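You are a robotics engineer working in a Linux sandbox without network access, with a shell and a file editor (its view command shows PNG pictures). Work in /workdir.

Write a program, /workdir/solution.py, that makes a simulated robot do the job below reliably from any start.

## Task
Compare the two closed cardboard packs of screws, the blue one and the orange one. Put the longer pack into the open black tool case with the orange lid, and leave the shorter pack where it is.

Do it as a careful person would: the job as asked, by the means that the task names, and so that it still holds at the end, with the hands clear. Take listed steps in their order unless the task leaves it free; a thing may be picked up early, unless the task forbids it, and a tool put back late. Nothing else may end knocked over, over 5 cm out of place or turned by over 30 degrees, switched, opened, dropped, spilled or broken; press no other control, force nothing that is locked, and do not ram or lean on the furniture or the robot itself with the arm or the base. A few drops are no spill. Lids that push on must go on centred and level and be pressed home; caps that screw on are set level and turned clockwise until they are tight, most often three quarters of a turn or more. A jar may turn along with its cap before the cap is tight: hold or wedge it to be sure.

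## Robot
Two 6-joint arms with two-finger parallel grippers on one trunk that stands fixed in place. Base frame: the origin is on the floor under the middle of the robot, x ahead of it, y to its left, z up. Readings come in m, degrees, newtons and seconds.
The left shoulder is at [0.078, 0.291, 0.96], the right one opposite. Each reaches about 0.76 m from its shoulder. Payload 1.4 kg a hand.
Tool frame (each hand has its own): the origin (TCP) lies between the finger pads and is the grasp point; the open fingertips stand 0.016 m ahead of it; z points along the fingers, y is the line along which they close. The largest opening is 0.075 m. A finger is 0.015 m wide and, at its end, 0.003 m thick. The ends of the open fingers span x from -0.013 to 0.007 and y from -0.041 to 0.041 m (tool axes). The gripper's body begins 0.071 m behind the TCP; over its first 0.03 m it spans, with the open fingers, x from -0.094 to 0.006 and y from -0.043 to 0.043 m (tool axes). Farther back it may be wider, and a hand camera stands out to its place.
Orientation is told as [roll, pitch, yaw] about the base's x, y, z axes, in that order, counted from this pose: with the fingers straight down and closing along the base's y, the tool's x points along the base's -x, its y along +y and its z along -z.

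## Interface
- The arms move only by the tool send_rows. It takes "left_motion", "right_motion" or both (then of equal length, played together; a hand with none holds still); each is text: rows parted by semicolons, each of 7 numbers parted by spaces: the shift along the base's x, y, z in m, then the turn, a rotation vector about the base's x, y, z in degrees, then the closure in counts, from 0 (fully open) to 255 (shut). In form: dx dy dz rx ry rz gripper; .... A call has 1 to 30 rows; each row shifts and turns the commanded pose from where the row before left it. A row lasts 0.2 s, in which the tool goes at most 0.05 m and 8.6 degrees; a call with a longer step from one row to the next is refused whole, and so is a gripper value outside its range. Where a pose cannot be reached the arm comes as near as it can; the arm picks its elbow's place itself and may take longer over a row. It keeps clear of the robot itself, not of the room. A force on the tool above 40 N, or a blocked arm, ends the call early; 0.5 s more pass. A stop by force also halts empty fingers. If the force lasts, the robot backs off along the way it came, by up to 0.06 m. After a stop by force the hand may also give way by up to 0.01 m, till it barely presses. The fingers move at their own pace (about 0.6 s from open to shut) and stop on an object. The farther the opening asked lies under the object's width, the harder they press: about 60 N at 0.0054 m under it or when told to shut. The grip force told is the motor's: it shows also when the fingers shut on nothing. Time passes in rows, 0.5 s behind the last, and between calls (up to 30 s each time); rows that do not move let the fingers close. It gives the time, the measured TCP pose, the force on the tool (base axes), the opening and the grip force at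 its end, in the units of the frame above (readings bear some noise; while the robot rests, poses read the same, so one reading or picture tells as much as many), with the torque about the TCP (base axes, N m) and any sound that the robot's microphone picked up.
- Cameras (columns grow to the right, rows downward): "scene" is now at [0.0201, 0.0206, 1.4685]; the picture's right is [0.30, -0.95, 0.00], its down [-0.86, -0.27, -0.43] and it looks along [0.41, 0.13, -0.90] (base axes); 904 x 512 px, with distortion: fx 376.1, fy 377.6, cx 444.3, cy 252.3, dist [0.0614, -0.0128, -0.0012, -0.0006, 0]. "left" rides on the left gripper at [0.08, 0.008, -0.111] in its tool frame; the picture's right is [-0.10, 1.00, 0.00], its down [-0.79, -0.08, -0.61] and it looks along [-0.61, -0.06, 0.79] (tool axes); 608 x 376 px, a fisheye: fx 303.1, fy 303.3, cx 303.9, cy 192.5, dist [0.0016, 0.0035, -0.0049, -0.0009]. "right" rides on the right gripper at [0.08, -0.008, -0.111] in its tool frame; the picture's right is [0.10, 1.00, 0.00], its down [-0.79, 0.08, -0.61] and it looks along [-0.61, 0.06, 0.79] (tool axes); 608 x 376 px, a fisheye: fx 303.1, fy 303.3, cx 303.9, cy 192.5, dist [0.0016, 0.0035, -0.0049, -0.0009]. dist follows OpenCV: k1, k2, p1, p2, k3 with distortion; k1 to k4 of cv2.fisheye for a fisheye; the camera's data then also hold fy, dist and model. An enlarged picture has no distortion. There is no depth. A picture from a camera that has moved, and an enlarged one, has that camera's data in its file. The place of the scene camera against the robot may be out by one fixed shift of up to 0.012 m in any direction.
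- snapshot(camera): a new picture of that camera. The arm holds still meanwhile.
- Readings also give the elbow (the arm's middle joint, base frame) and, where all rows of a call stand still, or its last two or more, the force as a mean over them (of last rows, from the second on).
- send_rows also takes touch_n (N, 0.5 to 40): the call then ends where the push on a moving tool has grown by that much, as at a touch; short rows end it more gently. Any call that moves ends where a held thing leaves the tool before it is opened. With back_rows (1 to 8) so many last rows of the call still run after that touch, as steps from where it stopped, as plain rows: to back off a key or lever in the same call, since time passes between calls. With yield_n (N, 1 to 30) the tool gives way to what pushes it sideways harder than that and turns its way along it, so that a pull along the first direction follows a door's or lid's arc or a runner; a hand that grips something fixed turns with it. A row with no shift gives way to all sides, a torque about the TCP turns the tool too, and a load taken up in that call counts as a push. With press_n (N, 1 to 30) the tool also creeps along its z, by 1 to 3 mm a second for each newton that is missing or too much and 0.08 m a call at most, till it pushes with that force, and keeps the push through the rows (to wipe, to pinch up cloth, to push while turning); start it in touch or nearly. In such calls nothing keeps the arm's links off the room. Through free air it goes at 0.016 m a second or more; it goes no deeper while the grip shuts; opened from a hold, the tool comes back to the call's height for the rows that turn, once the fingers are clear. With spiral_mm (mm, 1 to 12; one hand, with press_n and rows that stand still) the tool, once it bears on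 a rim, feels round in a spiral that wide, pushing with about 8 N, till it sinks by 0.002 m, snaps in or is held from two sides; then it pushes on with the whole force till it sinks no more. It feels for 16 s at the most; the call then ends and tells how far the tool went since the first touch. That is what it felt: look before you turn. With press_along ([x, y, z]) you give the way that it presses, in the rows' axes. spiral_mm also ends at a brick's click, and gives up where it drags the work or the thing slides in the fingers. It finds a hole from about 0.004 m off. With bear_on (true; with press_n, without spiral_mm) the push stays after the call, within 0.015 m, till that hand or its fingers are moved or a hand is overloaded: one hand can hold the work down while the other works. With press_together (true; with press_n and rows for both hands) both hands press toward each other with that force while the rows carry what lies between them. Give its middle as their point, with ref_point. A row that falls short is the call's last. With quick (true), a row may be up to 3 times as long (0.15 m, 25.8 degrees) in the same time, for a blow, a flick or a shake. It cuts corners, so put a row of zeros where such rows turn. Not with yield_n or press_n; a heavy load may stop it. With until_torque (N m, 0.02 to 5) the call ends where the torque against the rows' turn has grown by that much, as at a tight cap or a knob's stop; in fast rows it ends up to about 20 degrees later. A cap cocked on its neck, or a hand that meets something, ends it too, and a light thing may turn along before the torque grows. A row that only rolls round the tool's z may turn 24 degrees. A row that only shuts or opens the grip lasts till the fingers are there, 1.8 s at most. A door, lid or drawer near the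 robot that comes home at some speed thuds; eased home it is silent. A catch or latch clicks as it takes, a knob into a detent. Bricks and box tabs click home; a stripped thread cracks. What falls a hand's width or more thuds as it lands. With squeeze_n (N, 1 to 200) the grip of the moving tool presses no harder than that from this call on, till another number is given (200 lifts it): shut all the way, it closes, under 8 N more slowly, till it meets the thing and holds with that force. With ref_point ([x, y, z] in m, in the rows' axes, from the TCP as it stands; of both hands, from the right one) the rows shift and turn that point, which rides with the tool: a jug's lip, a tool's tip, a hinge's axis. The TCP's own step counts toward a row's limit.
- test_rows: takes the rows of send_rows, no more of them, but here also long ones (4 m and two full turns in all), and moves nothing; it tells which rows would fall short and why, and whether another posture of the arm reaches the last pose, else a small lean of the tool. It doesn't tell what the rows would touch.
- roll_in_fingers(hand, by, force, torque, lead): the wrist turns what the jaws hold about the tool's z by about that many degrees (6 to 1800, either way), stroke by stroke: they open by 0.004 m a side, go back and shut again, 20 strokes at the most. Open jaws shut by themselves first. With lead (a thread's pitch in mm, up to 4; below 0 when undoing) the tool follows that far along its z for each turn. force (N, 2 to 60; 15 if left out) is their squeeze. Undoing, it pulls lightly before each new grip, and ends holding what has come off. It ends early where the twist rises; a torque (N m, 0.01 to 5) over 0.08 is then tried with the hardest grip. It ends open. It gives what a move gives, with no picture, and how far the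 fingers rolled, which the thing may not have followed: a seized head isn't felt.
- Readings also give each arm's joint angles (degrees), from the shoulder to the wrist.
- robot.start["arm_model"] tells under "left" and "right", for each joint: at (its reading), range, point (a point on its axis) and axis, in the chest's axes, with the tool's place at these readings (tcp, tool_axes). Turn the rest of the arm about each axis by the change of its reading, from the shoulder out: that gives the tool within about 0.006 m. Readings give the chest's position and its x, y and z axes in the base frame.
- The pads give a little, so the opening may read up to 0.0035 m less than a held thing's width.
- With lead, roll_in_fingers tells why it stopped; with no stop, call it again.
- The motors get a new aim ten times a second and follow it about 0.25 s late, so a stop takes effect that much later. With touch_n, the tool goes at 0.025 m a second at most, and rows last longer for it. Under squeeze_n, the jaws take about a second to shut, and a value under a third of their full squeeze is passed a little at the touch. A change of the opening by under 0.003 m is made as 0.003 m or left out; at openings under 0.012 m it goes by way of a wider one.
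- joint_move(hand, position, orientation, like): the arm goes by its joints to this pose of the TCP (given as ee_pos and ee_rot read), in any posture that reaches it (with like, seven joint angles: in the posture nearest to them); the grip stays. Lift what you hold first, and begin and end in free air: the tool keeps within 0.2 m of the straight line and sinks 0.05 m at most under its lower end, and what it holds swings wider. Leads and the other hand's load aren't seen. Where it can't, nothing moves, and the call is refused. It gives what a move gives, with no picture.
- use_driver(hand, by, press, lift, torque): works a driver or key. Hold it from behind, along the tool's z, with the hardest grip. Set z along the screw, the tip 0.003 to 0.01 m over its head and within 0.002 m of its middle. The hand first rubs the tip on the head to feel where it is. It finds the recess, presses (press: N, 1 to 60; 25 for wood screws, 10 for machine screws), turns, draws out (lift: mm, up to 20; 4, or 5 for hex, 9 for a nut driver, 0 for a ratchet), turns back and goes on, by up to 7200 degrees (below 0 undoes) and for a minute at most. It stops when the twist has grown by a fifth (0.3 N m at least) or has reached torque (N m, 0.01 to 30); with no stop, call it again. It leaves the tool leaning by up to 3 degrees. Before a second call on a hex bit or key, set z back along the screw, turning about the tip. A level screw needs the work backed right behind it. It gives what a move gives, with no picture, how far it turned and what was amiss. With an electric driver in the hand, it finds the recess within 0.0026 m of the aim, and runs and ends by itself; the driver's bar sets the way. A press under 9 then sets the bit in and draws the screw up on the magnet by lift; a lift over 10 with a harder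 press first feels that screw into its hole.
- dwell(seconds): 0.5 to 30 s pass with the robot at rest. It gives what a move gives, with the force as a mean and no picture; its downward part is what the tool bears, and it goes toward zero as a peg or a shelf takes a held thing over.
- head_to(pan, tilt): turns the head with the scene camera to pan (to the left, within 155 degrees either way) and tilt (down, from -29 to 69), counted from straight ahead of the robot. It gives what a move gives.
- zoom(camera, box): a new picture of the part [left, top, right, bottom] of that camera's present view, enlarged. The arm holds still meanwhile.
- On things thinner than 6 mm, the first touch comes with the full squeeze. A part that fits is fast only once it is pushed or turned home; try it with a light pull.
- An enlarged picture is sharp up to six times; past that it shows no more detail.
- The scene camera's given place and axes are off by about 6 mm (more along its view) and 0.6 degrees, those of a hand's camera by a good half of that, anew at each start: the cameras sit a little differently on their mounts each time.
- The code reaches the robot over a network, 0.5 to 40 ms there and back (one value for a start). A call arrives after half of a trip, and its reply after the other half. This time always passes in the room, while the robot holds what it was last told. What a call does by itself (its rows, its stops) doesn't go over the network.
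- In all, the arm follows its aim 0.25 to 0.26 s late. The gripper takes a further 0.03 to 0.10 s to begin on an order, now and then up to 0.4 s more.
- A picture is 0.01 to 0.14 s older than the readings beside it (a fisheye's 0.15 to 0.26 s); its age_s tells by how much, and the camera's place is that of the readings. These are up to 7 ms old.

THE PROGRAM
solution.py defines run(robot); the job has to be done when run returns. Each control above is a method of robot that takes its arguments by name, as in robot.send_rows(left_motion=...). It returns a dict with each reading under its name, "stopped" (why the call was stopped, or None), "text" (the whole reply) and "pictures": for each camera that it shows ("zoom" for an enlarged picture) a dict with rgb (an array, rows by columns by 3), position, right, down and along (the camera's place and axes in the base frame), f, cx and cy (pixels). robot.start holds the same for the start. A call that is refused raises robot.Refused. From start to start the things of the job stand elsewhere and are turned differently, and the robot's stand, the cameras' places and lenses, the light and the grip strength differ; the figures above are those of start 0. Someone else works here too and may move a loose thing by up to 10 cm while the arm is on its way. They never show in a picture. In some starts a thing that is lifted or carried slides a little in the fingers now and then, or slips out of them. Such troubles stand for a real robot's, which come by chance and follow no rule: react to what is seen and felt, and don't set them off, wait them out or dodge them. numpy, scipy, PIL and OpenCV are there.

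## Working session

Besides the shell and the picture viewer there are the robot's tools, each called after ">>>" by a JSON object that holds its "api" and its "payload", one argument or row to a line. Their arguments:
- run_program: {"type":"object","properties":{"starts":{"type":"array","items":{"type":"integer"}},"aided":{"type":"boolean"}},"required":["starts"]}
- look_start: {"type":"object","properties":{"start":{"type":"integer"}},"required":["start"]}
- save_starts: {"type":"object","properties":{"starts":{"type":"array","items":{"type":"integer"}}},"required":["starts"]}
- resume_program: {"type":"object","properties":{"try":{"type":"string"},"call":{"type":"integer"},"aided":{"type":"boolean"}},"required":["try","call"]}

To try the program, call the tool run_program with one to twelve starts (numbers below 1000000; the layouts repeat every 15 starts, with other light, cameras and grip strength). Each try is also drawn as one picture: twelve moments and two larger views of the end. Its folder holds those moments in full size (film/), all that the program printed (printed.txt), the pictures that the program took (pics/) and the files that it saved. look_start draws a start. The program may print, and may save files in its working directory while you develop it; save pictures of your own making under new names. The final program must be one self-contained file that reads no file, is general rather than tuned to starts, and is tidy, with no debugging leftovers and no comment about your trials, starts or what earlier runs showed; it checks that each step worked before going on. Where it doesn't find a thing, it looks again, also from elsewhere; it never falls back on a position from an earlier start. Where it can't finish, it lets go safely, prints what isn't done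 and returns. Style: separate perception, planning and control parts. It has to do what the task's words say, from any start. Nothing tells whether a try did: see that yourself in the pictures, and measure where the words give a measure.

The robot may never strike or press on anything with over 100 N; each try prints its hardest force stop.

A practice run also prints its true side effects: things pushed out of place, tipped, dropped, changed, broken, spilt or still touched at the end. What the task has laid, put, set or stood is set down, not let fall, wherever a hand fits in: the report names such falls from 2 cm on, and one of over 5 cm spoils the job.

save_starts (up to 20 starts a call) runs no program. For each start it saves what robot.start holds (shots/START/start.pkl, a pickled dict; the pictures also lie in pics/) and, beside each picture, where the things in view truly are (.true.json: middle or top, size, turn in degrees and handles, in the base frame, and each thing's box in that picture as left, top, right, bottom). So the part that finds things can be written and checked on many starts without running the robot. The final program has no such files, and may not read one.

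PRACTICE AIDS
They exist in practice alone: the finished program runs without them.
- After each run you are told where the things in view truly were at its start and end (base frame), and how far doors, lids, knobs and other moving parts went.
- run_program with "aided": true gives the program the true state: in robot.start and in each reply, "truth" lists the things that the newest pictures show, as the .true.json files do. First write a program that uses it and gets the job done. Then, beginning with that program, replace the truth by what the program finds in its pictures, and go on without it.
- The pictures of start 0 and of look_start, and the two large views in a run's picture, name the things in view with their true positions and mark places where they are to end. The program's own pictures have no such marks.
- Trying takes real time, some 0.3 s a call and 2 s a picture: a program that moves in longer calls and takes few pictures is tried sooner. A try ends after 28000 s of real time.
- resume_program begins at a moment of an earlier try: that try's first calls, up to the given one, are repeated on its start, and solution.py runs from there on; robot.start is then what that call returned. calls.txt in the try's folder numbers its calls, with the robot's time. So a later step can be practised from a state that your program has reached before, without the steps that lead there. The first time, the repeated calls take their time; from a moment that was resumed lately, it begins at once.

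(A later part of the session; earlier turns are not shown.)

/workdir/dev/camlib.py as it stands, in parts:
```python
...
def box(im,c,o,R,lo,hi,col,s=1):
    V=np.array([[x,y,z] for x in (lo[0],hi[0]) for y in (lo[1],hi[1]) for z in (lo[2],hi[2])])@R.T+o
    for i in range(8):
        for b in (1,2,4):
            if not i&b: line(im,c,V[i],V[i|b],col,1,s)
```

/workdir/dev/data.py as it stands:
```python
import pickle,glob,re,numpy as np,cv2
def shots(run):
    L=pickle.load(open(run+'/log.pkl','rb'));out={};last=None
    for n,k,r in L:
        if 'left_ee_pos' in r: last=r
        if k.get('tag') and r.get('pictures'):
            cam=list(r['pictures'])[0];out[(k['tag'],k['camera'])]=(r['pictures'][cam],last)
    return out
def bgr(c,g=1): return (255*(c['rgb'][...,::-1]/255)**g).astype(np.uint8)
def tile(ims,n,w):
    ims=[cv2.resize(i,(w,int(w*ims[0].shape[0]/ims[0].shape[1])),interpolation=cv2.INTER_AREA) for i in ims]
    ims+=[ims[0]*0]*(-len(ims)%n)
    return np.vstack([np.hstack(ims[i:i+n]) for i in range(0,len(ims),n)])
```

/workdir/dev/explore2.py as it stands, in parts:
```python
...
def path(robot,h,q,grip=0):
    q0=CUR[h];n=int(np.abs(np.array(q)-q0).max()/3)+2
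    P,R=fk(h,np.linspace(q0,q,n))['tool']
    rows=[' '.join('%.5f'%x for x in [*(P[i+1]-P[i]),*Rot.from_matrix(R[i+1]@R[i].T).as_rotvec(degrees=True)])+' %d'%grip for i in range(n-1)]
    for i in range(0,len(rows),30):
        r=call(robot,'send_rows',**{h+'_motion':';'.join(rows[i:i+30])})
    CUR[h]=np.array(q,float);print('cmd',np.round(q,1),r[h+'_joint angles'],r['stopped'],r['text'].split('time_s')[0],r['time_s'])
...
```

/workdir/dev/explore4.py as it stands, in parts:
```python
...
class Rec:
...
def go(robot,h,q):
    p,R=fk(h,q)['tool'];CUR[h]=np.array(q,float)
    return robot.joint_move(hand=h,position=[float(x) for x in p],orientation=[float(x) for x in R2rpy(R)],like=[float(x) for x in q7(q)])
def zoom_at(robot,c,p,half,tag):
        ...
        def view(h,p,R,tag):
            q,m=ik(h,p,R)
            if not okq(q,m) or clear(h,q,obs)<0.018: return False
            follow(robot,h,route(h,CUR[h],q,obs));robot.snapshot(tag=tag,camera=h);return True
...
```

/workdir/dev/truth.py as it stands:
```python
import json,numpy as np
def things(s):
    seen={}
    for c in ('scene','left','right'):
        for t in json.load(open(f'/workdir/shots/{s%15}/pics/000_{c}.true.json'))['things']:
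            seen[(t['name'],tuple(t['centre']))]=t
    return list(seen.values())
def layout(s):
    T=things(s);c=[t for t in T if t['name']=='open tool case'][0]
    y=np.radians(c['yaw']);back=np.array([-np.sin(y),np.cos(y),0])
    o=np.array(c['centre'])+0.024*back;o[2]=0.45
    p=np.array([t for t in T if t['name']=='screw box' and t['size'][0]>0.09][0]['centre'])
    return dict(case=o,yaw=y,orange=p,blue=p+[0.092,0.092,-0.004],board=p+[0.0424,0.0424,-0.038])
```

View /tmp/a.png

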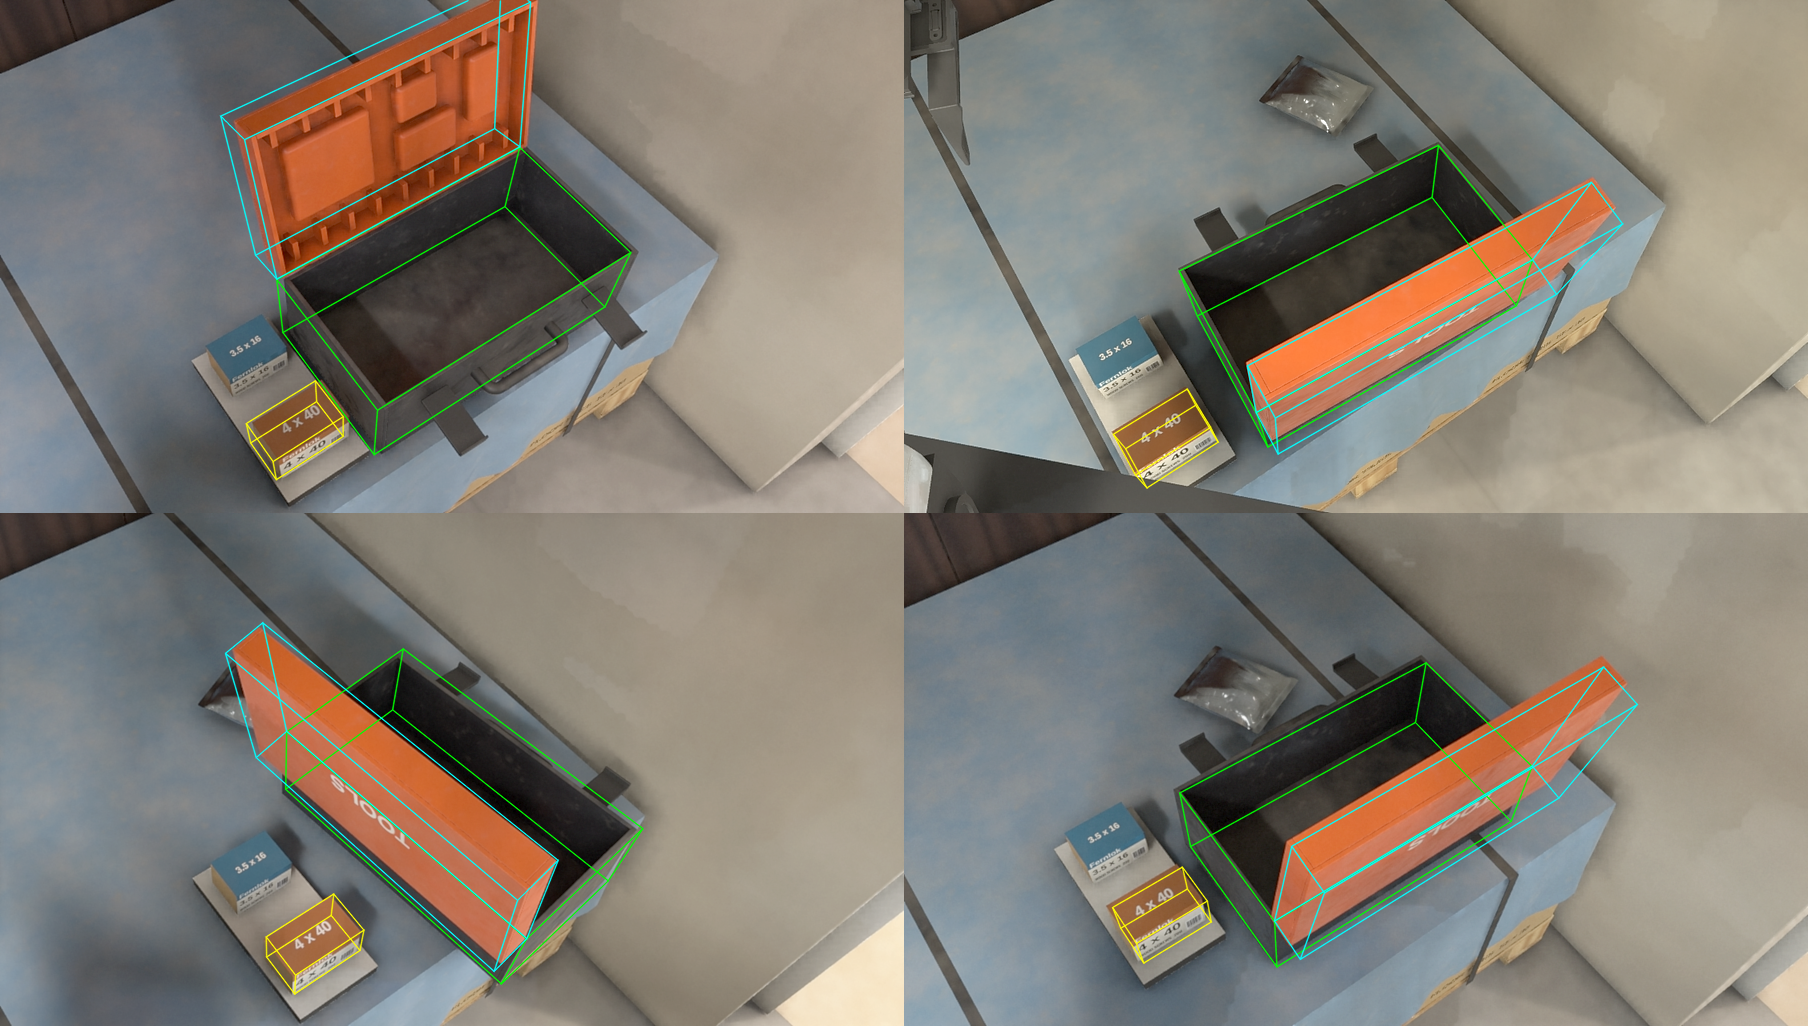

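```bash
cd /workdir; mkdir -p parts; cat > parts/10_geometry.py <<'E'
"""Put the longer of two screw packs into the open tool case.

Parts: geometry, perception, planning, control, and the job that ties them together.
Lengths are in metres, joint angles in degrees and all other angles in radians.
"""
import itertools
from dataclasses import dataclass, replace

import cv2
import numpy as np
from scipy.optimize import differential_evolution
from scipy.spatial.transform import Rotation

# ======================================================================================
# Geometry
# ======================================================================================

UP = np.array([0.0, 0.0, 1.0])
FINGERS_DOWN = np.diag([-1.0, 1.0, -1.0])
SIGNS = np.array(list(itertools.product((-1.0, 1.0), repeat=3)))


def turn(axis, angle):
    """Rotation matrices about a coordinate axis, for one angle or an array of them."""
    angle = np.asarray(angle, float)
    i, j = (axis + 1) % 3, (axis + 2) % 3
    m = np.zeros(angle.shape + (3, 3))
    m[..., axis, axis] = 1.0
    m[..., i, i] = m[..., j, j] = np.cos(angle)
    m[..., j, i] = np.sin(angle)
    m[..., i, j] = -np.sin(angle)
    return m


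def transposed(m):
    return np.swapaxes(m, -1, -2)


def angle_between(a, b):
    return Rotation.from_matrix(a @ transposed(b)).magnitude()


@dataclass(frozen=True)
class Pose:
    """A rigid transform, or an array of them."""
    p: np.ndarray
    R: np.ndarray

    def __matmul__(self, other):
        return Pose(self.p + (self.R @ other.p[..., None])[..., 0], self.R @ other.R)

    def __getitem__(self, index):
        return Pose(self.p[index], self.R[index])

    def inverse(self):
        back = transposed(self.R)
        return Pose(-(back @ self.p[..., None])[..., 0], back)

    def apply(self, points):
        return self.p[..., None, :] + points @ transposed(self.R)

    def shifted(self, by):
        return Pose(self.p + by, self.R)

    def nudged(self, shift, rotvec):
        """Shifted, and turned about its own origin, both in the base's axes."""
        return Pose(self.p + shift, Rotation.from_rotvec(rotvec).as_matrix() @ self.R)


def offset(x, y, z):
    return Pose(np.array([x, y, z], float), np.eye(3))


def level_pose(position, yaw):
    return Pose(np.asarray(position, float), turn(2, yaw))


@dataclass(frozen=True)
class Box:
    pose: Pose
    half: np.ndarray

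    @property
    def centre(self):
        return self.pose.p

    def corners(self):
        return self.pose.apply(SIGNS * self.half)

    def local(self, points):
        return (points - self.pose.p) @ self.pose.R

    def distance(self, points):
        """Signed distance of points from the surface."""
        d = np.abs(self.local(points)) - self.half
        return np.linalg.norm(np.maximum(d, 0.0), axis=-1) + np.minimum(d.max(-1), 0.0)

    def hides(self, eye, points):
        """Which points the box hides from the eye."""
        start = self.local(eye)
        ray = self.local(points) - start + 1e-12
        a, b = (-self.half - start) / ray, (self.half - start) / ray
        enter, leave = np.minimum(a, b).max(-1), np.maximum(a, b).min(-1)
        return (enter < leave) & (enter < 1.0) & (leave > 0.0)

    def grown(self, by):
        return Box(self.pose, self.half + by)


def block(frame, low, high):
    """The box between two corners given in a frame."""
    low, high = np.array(low, float), np.array(high, float)
    return Box(frame @ offset(*(low + high) / 2), (high - low) / 2)


@dataclass(frozen=True)
class Case:
    """The tool case. Its frame lies under the middle of the body, with y toward the hinge."""
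    pose: Pose

    HALF_X, HALF_Y, HEIGHT, WALL = 0.2, 0.11, 0.13, 0.008
    LID_THICKNESS, LID_ANGLE = 0.045, np.radians(100.0)

    @property
    def table_z(self):
        return self.pose.p[2]

    def body(self):
        return block(self.pose, (-self.HALF_X, -self.HALF_Y, 0), (self.HALF_X, self.HALF_Y, self.HEIGHT))

    def hollow(self):
        x, y = self.HALF_X - self.WALL, self.HALF_Y - self.WALL
        return block(self.pose, (-x, -y, self.WALL), (x, y, self.HEIGHT))

    def lid(self):
        hinge = self.pose @ Pose(np.array([0, self.HALF_Y, self.HEIGHT + 0.001]), turn(0, -self.LID_ANGLE))
        return block(hinge, (-self.HALF_X, -2 * self.HALF_Y, 0), (self.HALF_X, 0, self.LID_THICKNESS))

    def fittings(self):
        """The two open catches and the handle on the front."""
        y = -self.HALF_Y
        return [block(self.pose, (x - 0.022, y - 0.08, 0.072), (x + 0.022, y, 0.106)) for x in (-0.128, 0.128)] + [
            block(self.pose, (-0.07, y - 0.05, 0.055), (0.07, y, 0.095))]

    def solids(self):
        x, y, z, t = self.HALF_X, self.HALF_Y, self.HEIGHT, self.WALL
        walls = [((-x, -y, 0), (t - x, y, z)), ((x - t, -y, 0), (x, y, z)),
                 ((-x, -y, 0), (x, t - y, z)), ((-x, y - t, 0), (x, y, z))]
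        return [block(self.pose, *wall) for wall in walls] + [self.lid()] + self.fittings()


E
cat > dev/p0.py <<'E'
exec(open('/workdir/parts/10_geometry.py').read())
exec(open('/workdir/parts/20_kinematics.py').read())
exec(open('/workdir/parts/30_perception.py').read())
E
cat > parts/20_kinematics.py <<'E'
# --------------------------------------------------------------------------------------
# The arms. Joints, from the shoulder out: swing, shoulder, elbow, wrist pitch, wrist yaw, roll.

SIDE = {"left": 1.0, "right": -1.0}
OTHER = {"left": "right", "right": "left"}
JOINT_LOW = np.array([-75.0, -40.0, 14.0, -88.0, 2.0, -118.0])
JOINT_HIGH = np.array([75.0, 118.0, 175.0, 88.0, 178.0, 118.0])
SHOULDER_OUT, UPPER_ARM, WRIST = 0.02, 0.264, 0.074
FOREARM = np.array([-0.06, 0.0, 0.245])
HAND = np.array([0.044, 0.0, 0.1663])
FULL_OPENING = 0.075


def arm_base(hand):
    return np.array([0.06, 0.3 * SIDE[hand], 0.96])


def links(hand, joints):
    """The frames of upper arm, forearm, wrist and tool."""
    q, side = np.radians(joints), SIDE[hand]
    swing = turn(2, -side * q[..., 0])
    upper = Pose(arm_base(hand) + SHOULDER_OUT * swing[..., 0], swing @ turn(1, q[..., 1]))
    fore = upper @ Pose(UPPER_ARM * UP, turn(1, q[..., 2]))
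    wrist = fore @ Pose(FOREARM, turn(1, q[..., 3]))
    roll = wrist @ Pose(WRIST * UP, turn(0, side * (np.pi / 2 - q[..., 4])) @ turn(2, -side * q[..., 5]))
    return upper, fore, wrist, roll @ offset(*HAND)


def tool_pose(hand, joints):
    return links(hand, joints)[3]


def solve_joints(hand, tool):
    """The joints for tool poses, and by how much the arm could stretch farther (below 0: out of reach)."""
    side = SIDE[hand]
    point = tool.p - tool.R @ HAND - arm_base(hand)
    swing = np.arctan2(point[..., 1], point[..., 0])
    m = turn(2, -swing) @ tool.R
    pitch = np.arctan2(m[..., 0, 2], m[..., 2, 2]) % (2 * np.pi)
    yaw = np.arcsin(np.clip(-m[..., 1, 2], -1.0, 1.0))
    roll = np.arctan2(m[..., 1, 0], m[..., 1, 1])
    out = np.hypot(point[..., 0], point[..., 1]) - SHOULDER_OUT - WRIST * np.sin(pitch)
    up = point[..., 2] - WRIST * np.cos(pitch)
    span, fore = np.hypot(out, up), np.linalg.norm(FOREARM)
    bend = np.arccos(np.clip((span ** 2 - UPPER_ARM ** 2 - fore ** 2) / (2 * UPPER_ARM * fore), -1.0, 1.0))
    shoulder = np.arctan2(out, up) - np.arctan2(fore * np.sin(bend), UPPER_ARM + fore * np.cos(bend))
    elbow = bend + np.arctan2(-FOREARM[0], FOREARM[2])
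    q = [-side * swing, shoulder, elbow, pitch - shoulder - elbow, np.pi / 2 - side * yaw, -side * roll]
    return np.degrees(np.stack(q, -1)), UPPER_ARM + fore - span


E
cat > parts/30_perception.py <<'E'
# ======================================================================================
# Perception
# ======================================================================================

# Weights on the logarithms of red, green and blue that tell a thing from its surroundings.
REDNESS = np.array([1.0, -1.0, 0.0])
DARKNESS = np.array([-0.25, -0.35, -0.4])
DARK_LEVEL = 12.0


class View:
    """A picture with its camera. For a hand's camera, tool is the tool's pose as it was read."""

    def __init__(self, picture, tool=None, opening=FULL_OPENING):
        self.rgb = picture["rgb"]
        self.camera = Pose(np.array(picture["position"], float), Rotation.from_matrix(
            np.column_stack([picture["right"], picture["down"], picture["along"]])).as_matrix())
        self.focal = np.array([picture["f"], picture.get("fy", picture["f"])], float)
        self.middle = np.array([picture["cx"], picture["cy"]], float)
        self.fisheye = picture.get("model") == "fisheye"
        self.dist = np.array(picture.get("dist", np.zeros(5)), float)
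        self.tool = tool
        self.height, self.width = self.rgb.shape[:2]
        self.log = np.log(cv2.GaussianBlur(self.rgb.astype(np.float32), (0, 0), 0.9) + DARK_LEVEL)
        self.usable = np.zeros((self.height, self.width), np.uint8)
        self.usable[2:-2, 2:-2] = 1
        if tool is not None:
            self._mask_own_hand(opening)

    @property
    def eye(self):
        return self.camera.p

    def _mask_own_hand(self, opening):
        rows, columns = np.indices(self.usable.shape)
        self.usable[np.hypot(columns - self.middle[0], rows - self.middle[1]) > 0.5 * self.width] = 0
        outline = [(0.007, 0.0, 0.017), (-0.008, 0.0, 0.017), (0.007, 0.004, 0.017), (-0.008, 0.004, 0.017),
                   (0.007, 0.0, -0.07), (-0.094, 0.0, -0.07), (-0.094, 0.0, -0.045),
                   (0.007, 0.029, -0.045), (0.007, 0.029, -0.07), (-0.094, 0.029, -0.045)]
        parts = [(np.array(outline) + [0, opening / 2, 0]) * [1, side, 1] for side in (-1, 1)]
        parts.append(block(offset(0, 0, 0), (-0.094, -0.05, -0.11), (0.007, 0.05, -0.052)).corners())
        covered = np.zeros_like(self.usable)
        for part in parts:
            covered |= self.silhouette(self.tool.apply(part))
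        self.usable[cv2.dilate(covered, np.ones((11, 11), np.uint8)) > 0] = 0

    def project(self, points):
        x, y, z = np.moveaxis((points - self.camera.p) @ self.camera.R, -1, 0)
        k = self.dist
        if self.fisheye:
            r = np.hypot(x, y) + 1e-12
            t = np.minimum(np.arctan2(r, z), 1.5)
            scale = t * (1 + k[0] * t ** 2 + k[1] * t ** 4 + k[2] * t ** 6 + k[3] * t ** 8) / r
            a, b = x * scale, y * scale
        else:
            a, b = x / np.maximum(z, 1e-3), y / np.maximum(z, 1e-3)
            r2 = np.minimum(a * a + b * b, 3.0)
            scale = 1 + k[0] * r2 + k[1] * r2 ** 2 + k[4] * r2 ** 3
            a, b = (a * scale + 2 * k[2] * a * b + k[3] * (r2 + 2 * a * a),
                    b * scale + k[2] * (r2 + 2 * b * b) + 2 * k[3] * a * b)
        return np.stack([a, b], -1) * self.focal + self.middle

    def rays(self, pixels):
        plain = ((np.asarray(pixels, float) - self.middle) / self.focal).reshape(-1, 1, 2)
        undistort = cv2.fisheye.undistortPoints if self.fisheye else cv2.undistortPoints
        flat = undistort(plain, np.eye(3), self.dist).reshape(-1, 2)
        rays = np.column_stack([flat, np.ones(len(flat))]) @ self.camera.R.T
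        return rays / np.linalg.norm(rays, axis=1, keepdims=True)

    def at_height(self, pixels, z):
        """Where the pixels' rays come down to a height."""
        rays = self.rays(pixels)
        return self.eye + rays * ((z - self.eye[2]) / np.minimum(rays[:, 2], -0.02))[:, None]

    def outline(self, points):
        """The outline in the picture of the points' convex hull."""
        if self.fisheye:
            points = np.linspace(points[:, None], points[None], 7).reshape(-1, 3)
        return cv2.convexHull(np.clip(self.project(points), -3000, 3000).astype(np.float32))[:, 0]

    def silhouette(self, points):
        mask = np.zeros((self.height, self.width), np.uint8)
        return cv2.fillConvexPoly(mask, np.round(self.outline(points) * 8).astype(np.int32), 1, shift=3)

    def sample(self, image, pixels, interpolation=cv2.INTER_LINEAR):
        flat = pixels.reshape(pixels.shape[0], -1, 2).astype(np.float32)
        values = cv2.remap(image, flat, None, interpolation)
        return values.reshape(pixels.shape[:-1] + image.shape[2:])

    def shows(self, points):
        return self.sample(self.usable, self.project(points), cv2.INTER_NEAREST) > 0

    def pixel_size(self, point):
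        return np.linalg.norm(point - self.eye) / self.focal[0]


def edge_marks(view, box, outline_only):
    """Points along the box's edges that face the camera: places (in halves of the box), the edges' directions
    and the directions that lead away from the box."""
    eye = box.local(view.eye)
    spacing = 6 * view.pixel_size(box.centre)
    places, along, away = [np.zeros((0, 3))], [np.zeros((0, 3))], [np.zeros((0, 3))]
    for k, (si, sj) in itertools.product(range(3), itertools.product((-1, 1), repeat=2)):
        i, j = (k + 1) % 3, (k + 2) % 3
        facing = int(si * eye[i] > box.half[i]) + int(sj * eye[j] > box.half[j])
        if facing == 0 or (facing == 2 and outline_only):
            continue
        count = int(np.clip(2 * box.half[k] / spacing, 4, 30))
        corner = si * np.eye(3)[i] + sj * np.eye(3)[j]
        places.append(corner + np.outer(np.linspace(-0.9, 0.9, count), np.eye(3)[k]))
        along.append(np.tile(np.eye(3)[k], (count, 1)))
        away.append(np.tile(corner, (count, 1)))
    return np.vstack(places), np.vstack(along) @ box.pose.R.T, np.vstack(away) @ box.pose.R.T


def match_edges(view, box, feature, occluders, reach):
    """Looks across the box's edges for the picture's edges, up to reach pixels away.

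    With a feature, only the outline is sought, as a drop in that feature; without one, any edge in colour.
    Gives the marks' places on the box, the pixels found, the normals in the picture and the edges' strengths.
    """
    places, along, away = edge_marks(view, box, outline_only=feature is not None)
    points = box.pose.apply(places * box.half)
    keep = view.shows(points) if len(points) else np.zeros(0, bool)
    for occluder in occluders:
        keep &= ~occluder.hides(view.eye, points)
    places, points, along, away = places[keep], points[keep], along[keep], away[keep]
    if len(points) == 0:
        return places, np.zeros((0, 2)), np.zeros((0, 2)), np.zeros(0)
    pixels = view.project(points)
    tangent = view.project(points + 1e-3 * along) - pixels
    tangent /= np.linalg.norm(tangent, axis=1, keepdims=True) + 1e-9
    normal = tangent[:, ::-1] * [1, -1]
    normal *= np.sign(((view.project(points + 1e-3 * away) - pixels) * normal).sum(1, keepdims=True) + 1e-12)
    steps = np.arange(-np.ceil(reach) - 2, np.ceil(reach) + 3)
    grid = (pixels[:, None, None] + steps[None, :, None, None] * normal[:, None, None]
            + np.arange(-3, 4)[None, None, :, None] * tangent[:, None, None])
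    profile = view.sample(view.log, grid).mean(2)
    valid = view.sample(view.usable, grid[:, :, 3], cv2.INTER_NEAREST) > 0
    change = profile[:, :-2] - profile[:, 2:]
    if feature is None:
        grey = change.mean(-1, keepdims=True)
        strength = np.sqrt(0.5 * grey[..., 0] ** 2 + 2.0 * ((change - grey) ** 2).sum(-1))
    else:
        strength = change @ feature
    before, here, after = strength[:, :-2], strength[:, 1:-1], strength[:, 2:]
    peaks = np.where((here >= before) & (here > after) & valid[:, 2:-2], np.maximum(here, 0.0), 0.0)
    best = np.argmax(peaks * np.exp(-(steps[2:-2] / reach) ** 2), axis=1)
    rows = np.arange(len(best))
    a, b, c = before[rows, best], here[rows, best], after[rows, best]
    shift = steps[2:-2][best] + np.clip(0.5 * (a - c) / np.minimum(a - 2 * b + c, -1e-6), -0.5, 0.5)
    return places, pixels + shift[:, None] * normal, normal, peaks[rows, best]


def fit_edges(view, shape, spread, reaches, occluders=(), start=None):
    """Fits a model of boxes to the picture's edges.

    shape(x) gives the model as (box, feature) pairs; spread tells how far from zero each part of x may be expected.
    Gives x and the share of the visible edges that the picture bears out.
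    """
    spread = np.asarray(spread, float)
    x = np.zeros(len(spread)) if start is None else np.array(start, float)
    support = 0.0
    for reach in reaches:
        parts = shape(x)
        matches = [match_edges(view, box, feature, [b.grown(-0.002) for b, _ in parts if b is not box]
                               + list(occluders), reach) for box, feature in parts]
        found, normal, strength = (np.concatenate([m[i] for m in matches]) for i in (1, 2, 3))
        if len(strength) < 12:
            return x, 0.0

        def misses(values):
            points = [box.pose.apply(m[0] * box.half) for (box, _), m in zip(shape(values), matches)]
            return ((view.project(np.vstack(points)) - found) * normal).sum(1)

        miss = misses(x)
        slopes = np.column_stack([(misses(x + d) - miss) / 0.01 for d in np.diag(0.01 * spread)])
        trust = np.clip((strength - 0.02) / 0.15, 0.0, 1.0)
        scale, step = max(0.3 * reach, 0.6), np.zeros(len(x))
        for _ in range(6):
            weight = trust / (1 + ((miss + slopes @ step) / scale) ** 2) ** 2 / (3 * scale) ** 2
            step = np.linalg.solve(slopes.T @ (slopes * weight[:, None]) + np.eye(len(x)),
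                                   -slopes.T @ (weight * miss) - x / spread)
        x = x + step * spread
        support = float(np.mean((strength > 0.05) & (np.abs(misses(x)) < 1.5)))
    return x, support


def narrowing(first, last=3.0):
    """Search distances in pixels, from coarse to fine."""
    return list(np.geomspace(max(first, last), last, 7)) + [last]


E
cat > dev/dbg.py <<'E'
import sys;sys.path.insert(0,'/workdir/dev')
exec(open('/workdir/dev/p0.py').read())
from data import *
from truth import layout
np.set_printoptions(precision=3,suppress=True,linewidth=170)
def mkview(c,last,cam):
    if cam=='scene': return View(c)
    return View(c,Pose(np.array(last[cam+'_ee_pos']),Rotation.from_euler('xyz',last[cam+'_ee_rot'],degrees=True).as_matrix()@FINGERS_DOWN),last[cam+'_opening'])
def canvas(v,g=0.7):
    im=(255*(v.rgb[...,::-1]/255)**g).astype(np.uint8).copy()
    cs,_=cv2.findContours(v.usable,cv2.RETR_LIST,cv2.CHAIN_APPROX_NONE);cv2.drawContours(im,cs,-1,(255,0,255),1);return im
def draw(im,v,b,col):
    V=b.corners();e=b.local(v.eye)
    for i in range(8):
        for k,bit in enumerate((4,2,1)):
            if not i&bit and any(SIGNS[i,j]*e[j]>b.half[j] for j in range(3) if j!=k):
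                cv2.polylines(im,[np.round(np.clip(v.project(np.linspace(V[i],V[i|bit],12)),-3e3,3e3)*16).astype(np.int32)],False,col,1,cv2.LINE_AA,4)
def truth(s):
    l=layout(s)
    return Case(level_pose(l['case'],l['yaw'])),Box(level_pose(l['orange'],-np.pi/4),np.array([.0505,.03,.029])),Box(level_pose(l['blue'],-np.pi/4),np.array([.0425,.03,.025]))
def run_of(s): return glob.glob('/workdir/runs/00[78]_start%d'%s)[0]
E
cat > /tmp/t.py <<'E'
exec(open('/workdir/dev/dbg.py').read())
# case model calibration in the zoomed head views
for s in range(15):
    S=shots(run_of(s));v=mkview(*S[('zcase','scene')],'scene');C,O,B=truth(s)
    def shape(x):
        P=C.pose.nudged(x[:3],x[3:6]);c=Case(P)
        hinge=P@Pose(np.array([0,0.11+x[7],0.131+x[8]]),turn(0,-np.radians(100)))
        return [(c.body(),DARKNESS),(block(hinge,(-.2-x[9],-.22-x[10],0),(.2+x[9],0,.045+x[6])),REDNESS)]
    x,sup=fit_edges(v,shape,[.02]*3+[.01,.01,.02]+[.005,.003,.003,.003,.003],narrowing(20),C.fittings())
    print(s,(x[:3]*1000).round(1),np.degrees(x[3:6]).round(1),(x[6:]*1000).round(1),round(sup,2))
E
python3 /tmp/t.py
```

```text
0 [10.8 -6.1 -8.6] [0.1 0.2 0.5] [-3.6  1.3 -0.2 -1.1  0.3] 0.9
1 [ -7.7  -5.5 -16.4] [0.  0.3 0.2] [-2.3  0.5  0.3 -1.2  0.1] 0.86
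2 [ 1.9 -8.9 -5.1] [-0.   0.  -0.4] [ 0.3 -0.1  2.2 -0.1  1.1] 0.76
3 [1.8 5.  2.2] [ 0.2 -0.  -0. ] [-1.9 -1.8  0.  -0.2  0.1] 0.98
4 [ 4.1 -7.  -0.6] [-0.1 -0.1  0.3] [-0.8 -1.8 -0.9 -0.1  0. ] 0.91
5 [8.1 9.9 0.2] [ 0.1 -0.   0.9] [-1.7 -1.7 -0.4 -0.5 -0. ] 0.97
6 [10.  14.7  5.1] [0.  0.1 0.1] [-0.6 -0.2  0.9  0.6  0.4] 0.72
7 [ 3.4  1.2 -7.3] [-0.2  0.2 -0.1] [-1.4 -2.9  1.6  1.5  0.7] 0.85
8 [ 0.9  4.1 -8.3] [0.3 0.3 0.8] [-0.2 -1.9  0.9  1.2  0.9] 0.86
9 [-9.6  2.  -9. ] [0.2 0.2 0. ] [-2.2 -1.9 -0.4 -0.1  0.6] 0.92
10 [ -7.1   0.9 -15.9] [ 0.2  0.5 -0.5] [-2.  -1.4 -1.  -0.9  0.6] 0.83
11 [ 6.9 11.2 -2.8] [ 0.3  0.1 -0.1] [-0.7  0.2  1.1  0.5  0.3] 0.82
12 [ 3.6  3.3 -0.1] [ 0.2  0.4 -0.1] [-0.7 -1.1  1.5 -1.5  0.5] 0.8
13 [1.8 7.4 4.6] [-0.2  0.   0.6] [-1.  -1.2 -0.   0.8  0.2] 0.8
14 [ 5.1 10.4  5.5] [ 0.3 -0.   0.3] [-1.7 -1.6 -0.3  0.3 -0.6] 0.85
```

```bash
cd /workdir; sed -i 's/LID_THICKNESS, LID_ANGLE = 0.045/LID_THICKNESS, LID_ANGLE = 0.043/; s/np.array(\[0, self.HALF_Y, self.HEIGHT + 0.001\])/np.array([0, self.HALF_Y - 0.001, self.HEIGHT + 0.001])/' parts/10_geometry.py
cat > dev/handerr.py <<'E'
exec(open('/workdir/dev/dbg.py').read())
import pickle
res={}
for s in range(15):
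    S=shots(run_of(s));C,O,B=truth(s);prev={};ims=[]
    for (tag,cam),(c,last) in S.items():
        if cam=='scene': continue
        v=mkview(c,last,cam)
        def T(x): return v.tool@(v.tool.nudged(x[:3],x[3:6])).inverse()
        def shape(x):
            t=T(x);cc=Case(t@C.pose)
            return [(cc.body(),DARKNESS),(cc.lid(),REDNESS),(Box(t@O.pose,O.half),None),(Box(t@B.pose,B.half),None)]
        best=None
        for r,st in ((25,None),(12,None),(12,prev.get(cam))):
            x,sup=fit_edges(v,shape,[.01]*3+[.06]*3,narrowing(r),C.fittings(),start=st)
            if best is None or sup>best[1]: best=(x,sup)
        x,sup=best;prev[cam]=x
        q=np.delete(last[cam+'_joint angles'],2);qt,_=solve_joints(cam,v.tool.nudged(x[:3],x[3:6]))
        res[s,tag,cam]=(q,x,sup)
        if s in (0,2,3,5,9): print(s,cam[0],'%-9s'%tag,(x[:3]*1000).round(0),np.degrees(x[3:6]).round(1),'dq',(qt-q).round(1),'%.2f'%sup)
        im=canvas(v)
        for b,f in shape(x): draw(im,v,b,(0,255,0))
        ims.append(im)
    cv2.imwrite('/tmp/h%d.png'%s,tile(ims[:9],3,500))
pickle.dump(res,open('/tmp/handerr.pkl','wb'))
E
time python3 dev/handerr.py
```

```text
0 l pack0_20  [ 1. -2.  2.] [ 0.1 -0.4 -2.2] dq [ 0.4 -0.3  0.  -0.1  0.3 -1.8] 0.86
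0 l pack0_12  [ 2. -2.  2.] [-0.1 -0.4 -2.4] dq [ 0.4 -0.5  0.3 -0.2  0.1 -2. ] 0.88
0 l pack15_9  [ 1. -0.  4.] [ 0.4 -0.6 -2.5] dq [ 0.3 -0.9  0.8  0.1  0.  -2.4] 0.89
0 l pack35_15 [-1. -2.  6.] [ 1.  -1.6 -2. ] dq [ 0.7 -1.5  1.5 -0.9  0.5 -1.8] 0.88
0 l pack35_9  [1. 1. 7.] [ 1.1 -1.3 -2. ] dq [ 0.2 -1.6  1.3 -0.1  0.3 -2.3] 0.95
0 l case10    [1. 3. 2.] [ 0.5 -0.5 -2.9] dq [-0.1 -0.6  0.7 -0.3  0.2 -3. ] 0.93
0 l case33    [-2.  4.  0.] [ 1.4 -1.1 -2.1] dq [ 0.1 -2.4  4.9 -2.7  0.3 -2.6] 0.72
2 l pack0_20  [-1.  1.  2.] [ 2.2 -0.6  1.8] dq [ 0.6 -0.1 -0.1  0.6  2.3  2.4] 0.82
2 l pack0_12  [-2.  2.  2.] [ 2.1 -0.8  1.8] dq [ 0.5 -0.3  0.5  0.   2.2  2.2] 0.85
2 l pack15_9  [-2. -0. -1.] [2.5 0.4 2.2] dq [ 1.   0.5 -1.2  1.7  2.8  2.8] 0.82
2 l pack35_15 [-2.  4. -1.] [0.5 1.5 1.9] dq [-0.3 -0.3 -0.3  1.7  0.9  1.4] 0.75
2 l pack35_9  [-0.  1. -2.] [1.5 1.4 2.9] dq [ 0.9 -0.  -0.9  1.8  3.   2.8] 0.75
2 l case0     [ 1.  1. -1.] [ 2.4 -0.4  1.5] dq [ 0.5  1.3 -2.   1.5  2.2  1.9] 0.71
2 l case10    [-1.  2. -1.] [2.  0.  1.7] dq [ 0.4  0.9 -1.5  1.6  2.1  1.8] 0.69
2 l case15    [-7. -1.  5.] [1.7 0.1 1.9] dq [ 0.9 -1.3  1.5  0.8  2.1  2.3] 0.82
2 l case33    [-7. -1.  2.] [0.5 1.6 2.1] dq [ 0.5 -0.7  0.5  1.9  1.2  2.4] 0.83
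2 r case0     [-1.  4. -1.] [ 0.1 -1.3  0.9] dq [ 0.8 -1.3  2.4 -2.4  0.4 -0.1] 0.78
2 r case10    [-1.  3.  2.] [-0.4 -1.5  0.9] dq [ 0.8 -1.2  2.  -1.9  0.9 -0.4] 0.81
2 r case15    [-1.  4.  3.] [-0.6 -1.4  0.8] dq [ 0.8 -1.5  2.5 -2.1  1.1 -0.3] 0.83
2 r case33    [-0.  5.  6.] [-1.6 -0.4  0.1] dq [ 0.9 -0.3 -1.1  1.7  1.8 -0.2] 0.82
3 l pack0_20  [-3.  1.  5.] [ 0.9 -3.1  1.6] dq [ 0.8 -2.7  4.  -3.6  2.3  2.4] 0.89
3 l pack0_12  [-3.  1.  5.] [ 1.  -3.1  1.6] dq [ 0.9 -2.6  4.5 -4.3  2.2  2.3] 0.95
3 l pack15_9  [-4.  2.  5.] [ 0.8 -2.7  1.9] dq [ 1.  -1.6  3.9 -4.7  2.6  2.2] 0.94
3 l pack35_15 [-1.  6.  4.] [ 0.5 -2.4  2.3] dq [-0.3  1.1  2.6 -6.4  1.8  1.4] 0.89
3 l pack35_9  [-1.  5.  4.] [ 0.5 -2.3  2.5] dq [ 0.2  0.7  2.6 -5.9  2.4  1.9] 0.90
3 l case0     [-0.  5.  4.] [ 1.4 -2.4  3. ] dq [ 0.1 -4.5  7.8 -4.6  2.5  3. ] 0.49
3 l case10    [-2. -1.  5.] [ 0.6 -2.3  1.8] dq [ 0.6 -3.8  6.6 -4.6  2.   2. ] 0.89
3 l case15    [-4.  1.  3.] [ 0.5 -2.4  1.8] dq [ 0.8 -3.3  6.3 -4.9  2.3  2.1] 0.86
3 l case33    [-10.   2.   4.] [-0.9 -2.7  1.5] dq [ 0.6 -4.8 10.9 -9.   1.5  1.4] 0.89
3 r case0     [-6. -1. -0.] [-1.3  0.1 -0.6] dq [ 0.4 -0.9  1.8 -0.3  1.1  1. ] 0.91
3 r case10    [-7. -2.  2.] [-1.5  0.1 -0.6] dq [ 0.6 -1.1  1.9 -0.1  1.5  0.9] 0.92
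3 r case15    [-6. -2.  1.] [-1.7  0.4 -0.7] dq [ 0.6 -0.9  1.4  0.6  1.8  0.8] 0.93
3 r case33    [-5.  0. -1.] [-1.7  1.2 -1.4] dq [ 0.7  0.3 -1.2  2.7  2.1  1.2] 0.86
5 l pack0_20  [-3. 10.  8.] [ 1.5  1.1 -1.2] dq [-0.6 -1.   0.1  2.6  1.1 -1.9] 0.92
5 l pack0_12  [-2. 11.  9.] [ 1.4  1.3 -1.4] dq [-0.8 -1.2  0.2  2.6  1.1 -2.1] 0.95
5 l pack15_9  [-4. 11.  6.] [ 1.6  1.3 -1.4] dq [-1.  -1.2  0.4  2.7  0.9 -2.6] 0.93
5 l pack35_15 [-5.  9.  1.] [ 1.1  1.2 -0.9] dq [-1.5 -1.3 -0.1  3.8  0.1 -3. ] 0.88
5 l pack35_9  [-4. 11.  1.] [ 1.4  1.1 -0.7] dq [-1.7 -1.1  0.3  3.1  0.2 -2.9] 0.94
5 l case0     [-3.  7.  5.] [ 1.5  1.5 -1.5] dq [-0.2  0.5 -1.7  3.1  1.  -1.7] 0.88
5 l case10    [-4.  8.  2.] [ 2.1  1.7 -1.2] dq [-0.3  0.8 -2.1  3.6  1.1 -1.7] 1.00
5 l case15    [-12.   4.   3.] [ 2.8  0.9 -1. ] dq [ 0.8 -2.2  3.6  0.3  2.2 -0.8] 0.92
5 l case33    [-4.  1. -0.] [ 2.5  2.2 -0.3] dq [ 0.5  2.3 -6.   6.7  1.5 -0.6] 0.68
5 r case10    [-1.  4.  2.] [-0.9 -2.7  2.5] dq [ 1.2 -2.5  4.8 -4.1  1.8 -1.6] 0.89
5 r case15    [-2.  3.  3.] [-1.2 -2.8  2.4] dq [ 1.2 -4.6  9.  -6.3  2.  -1.8] 0.91
5 r case33    [-2.  2.  5.] [-1.7 -3.   2. ] dq [ 0.9 -5.2 10.7 -7.1  1.8 -2.6] 0.77
9 l pack0_20  [1. 5. 5.] [ 0.4 -1.8 -0.2] dq [-0.7 -1.9  2.  -1.8  0.4 -0.8] 0.93
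9 l pack0_12  [-1.  3.  4.] [ 1.  -2.2 -0.1] dq [ 0.1 -1.7  3.1 -3.4  1.1  0.1] 0.92
9 l pack15_9  [-1.  3.  4.] [ 1.7 -2.1  0. ] dq [ 0.3 -1.   2.8 -4.   1.6  0. ] 0.92
9 l pack35_15 [-3.  9.  4.] [ 1.6 -1.3 -0.4] dq [-1.9 -0.9  1.3 -0.8  0.4 -2.7] 0.88
9 l pack35_9  [-2.  7.  4.] [ 2.1 -1.6  0.4] dq [-0.8 -0.4  2.2 -3.5  1.1 -0.9] 0.85
9 l case0     [ 4. -1. 10.] [-0.4 -4.2 -0. ] dq [ 0.2 -7.8 12.7 -9.   0.8  0.2] 0.87
9 l case10    [-6.  5.  2.] [ 0.1 -1.7 -0.5] dq [-0.3 -2.5  4.6 -3.6  0.4 -0.8] 0.87
9 l case15    [-5. -4.  9.] [ 0.9 -1.6 -0.2] dq [ 1.  -3.5  5.5 -3.3  1.5  0.5] 0.96
9 l case33    [-4. -3.  8.] [ 0.4 -1.5 -0.1] dq [ 0.8 -2.3  3.9 -2.9  1.   0.1] 0.88
9 r case0     [-1.  0. -1.] [ 0.9  0.9 -2.5] dq [-0.5  0.4 -0.3  0.  -1.3  2. ] 0.83
9 r case10    [ 1. -1. -4.] [ 1.2  1.2 -1.9] dq [-0.8  0.7 -0.6  0.1 -1.4  1.5] 0.81
9 r case15    [ 0. -2. -5.] [ 1.4  1.5 -1.7] dq [-0.9  0.8 -0.5 -0.  -1.8  1.2] 0.84
9 r case33    [ 2. -4. -2.] [ 1.3  1.4 -0.6] dq [-0.9  0.4 -0.5  0.3 -1.9  0.7] 0.91
real	0m23.882s
user	0m22.896s
sys	0m0.327s
```

View /tmp/h3.png

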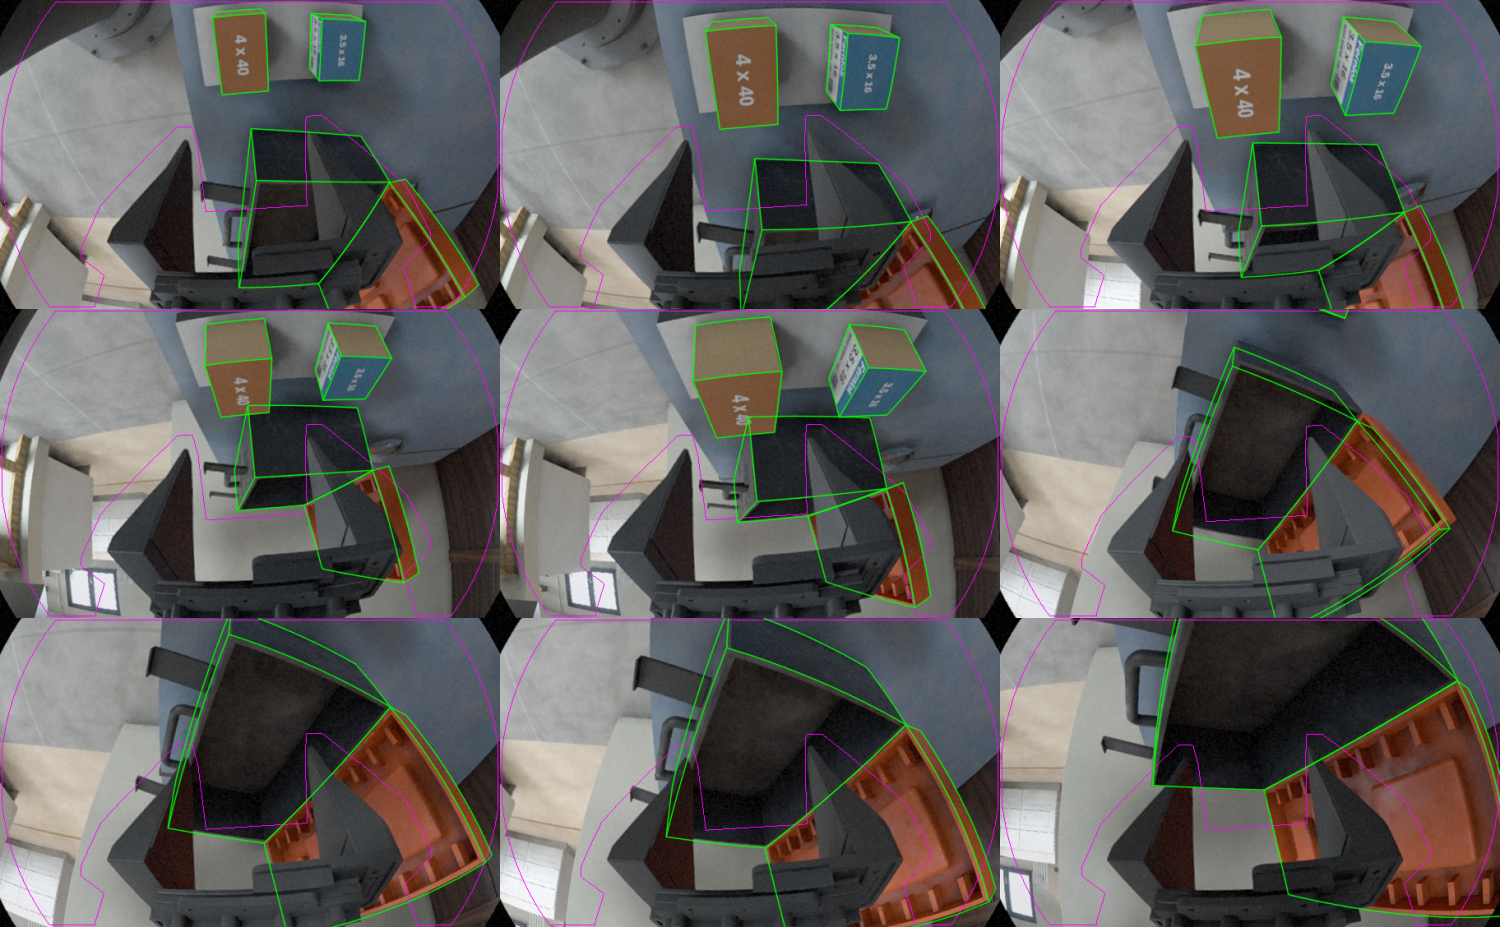

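```bash
cd /workdir; cat > /tmp/t.py <<'E'
exec(open('/workdir/dev/dbg.py').read())
ims=[]
for s,cam in ((3,'left'),(7,'left'),(2,'right'),(9,'right')):
    S=shots(run_of(s));vs=[mkview(c,l,k[1]) for k,(c,l) in S.items() if k[1]==cam]
    v=vs[0];m=np.mean([np.log(x.rgb+12.) for x in vs],0);m=np.clip((m-m.min())/(m.max()-m.min())*300,0,255).astype(np.uint8)[...,::-1]
    im=cv2.resize(m[125:350,110:510],None,fx=2.2,fy=2.2,interpolation=cv2.INTER_CUBIC)
    for sd in (-1,1):
        for p in [(0.005,0.0375,0.016),(0.005,0.0405,0.016),(0.006,0.0375,-0.02),(0.006,0.0375,-0.05),(0.006,0.065,-0.047),(0.006,0.05,-0.02),(0.006,0.043,0)]:
            u=(v.project(v.tool.apply(np.array([p])*[1,sd,1]))[0]-[110,125]+.5)*2.2-.5
            cv2.circle(im,tuple(int(round(a)) for a in u),2,(0,0,255),-1)
    ims.append(im)
cv2.imwrite('/tmp/a.png',tile(ims,2,880))
E
python3 /tmp/t.py
```

```text
(no output)
```

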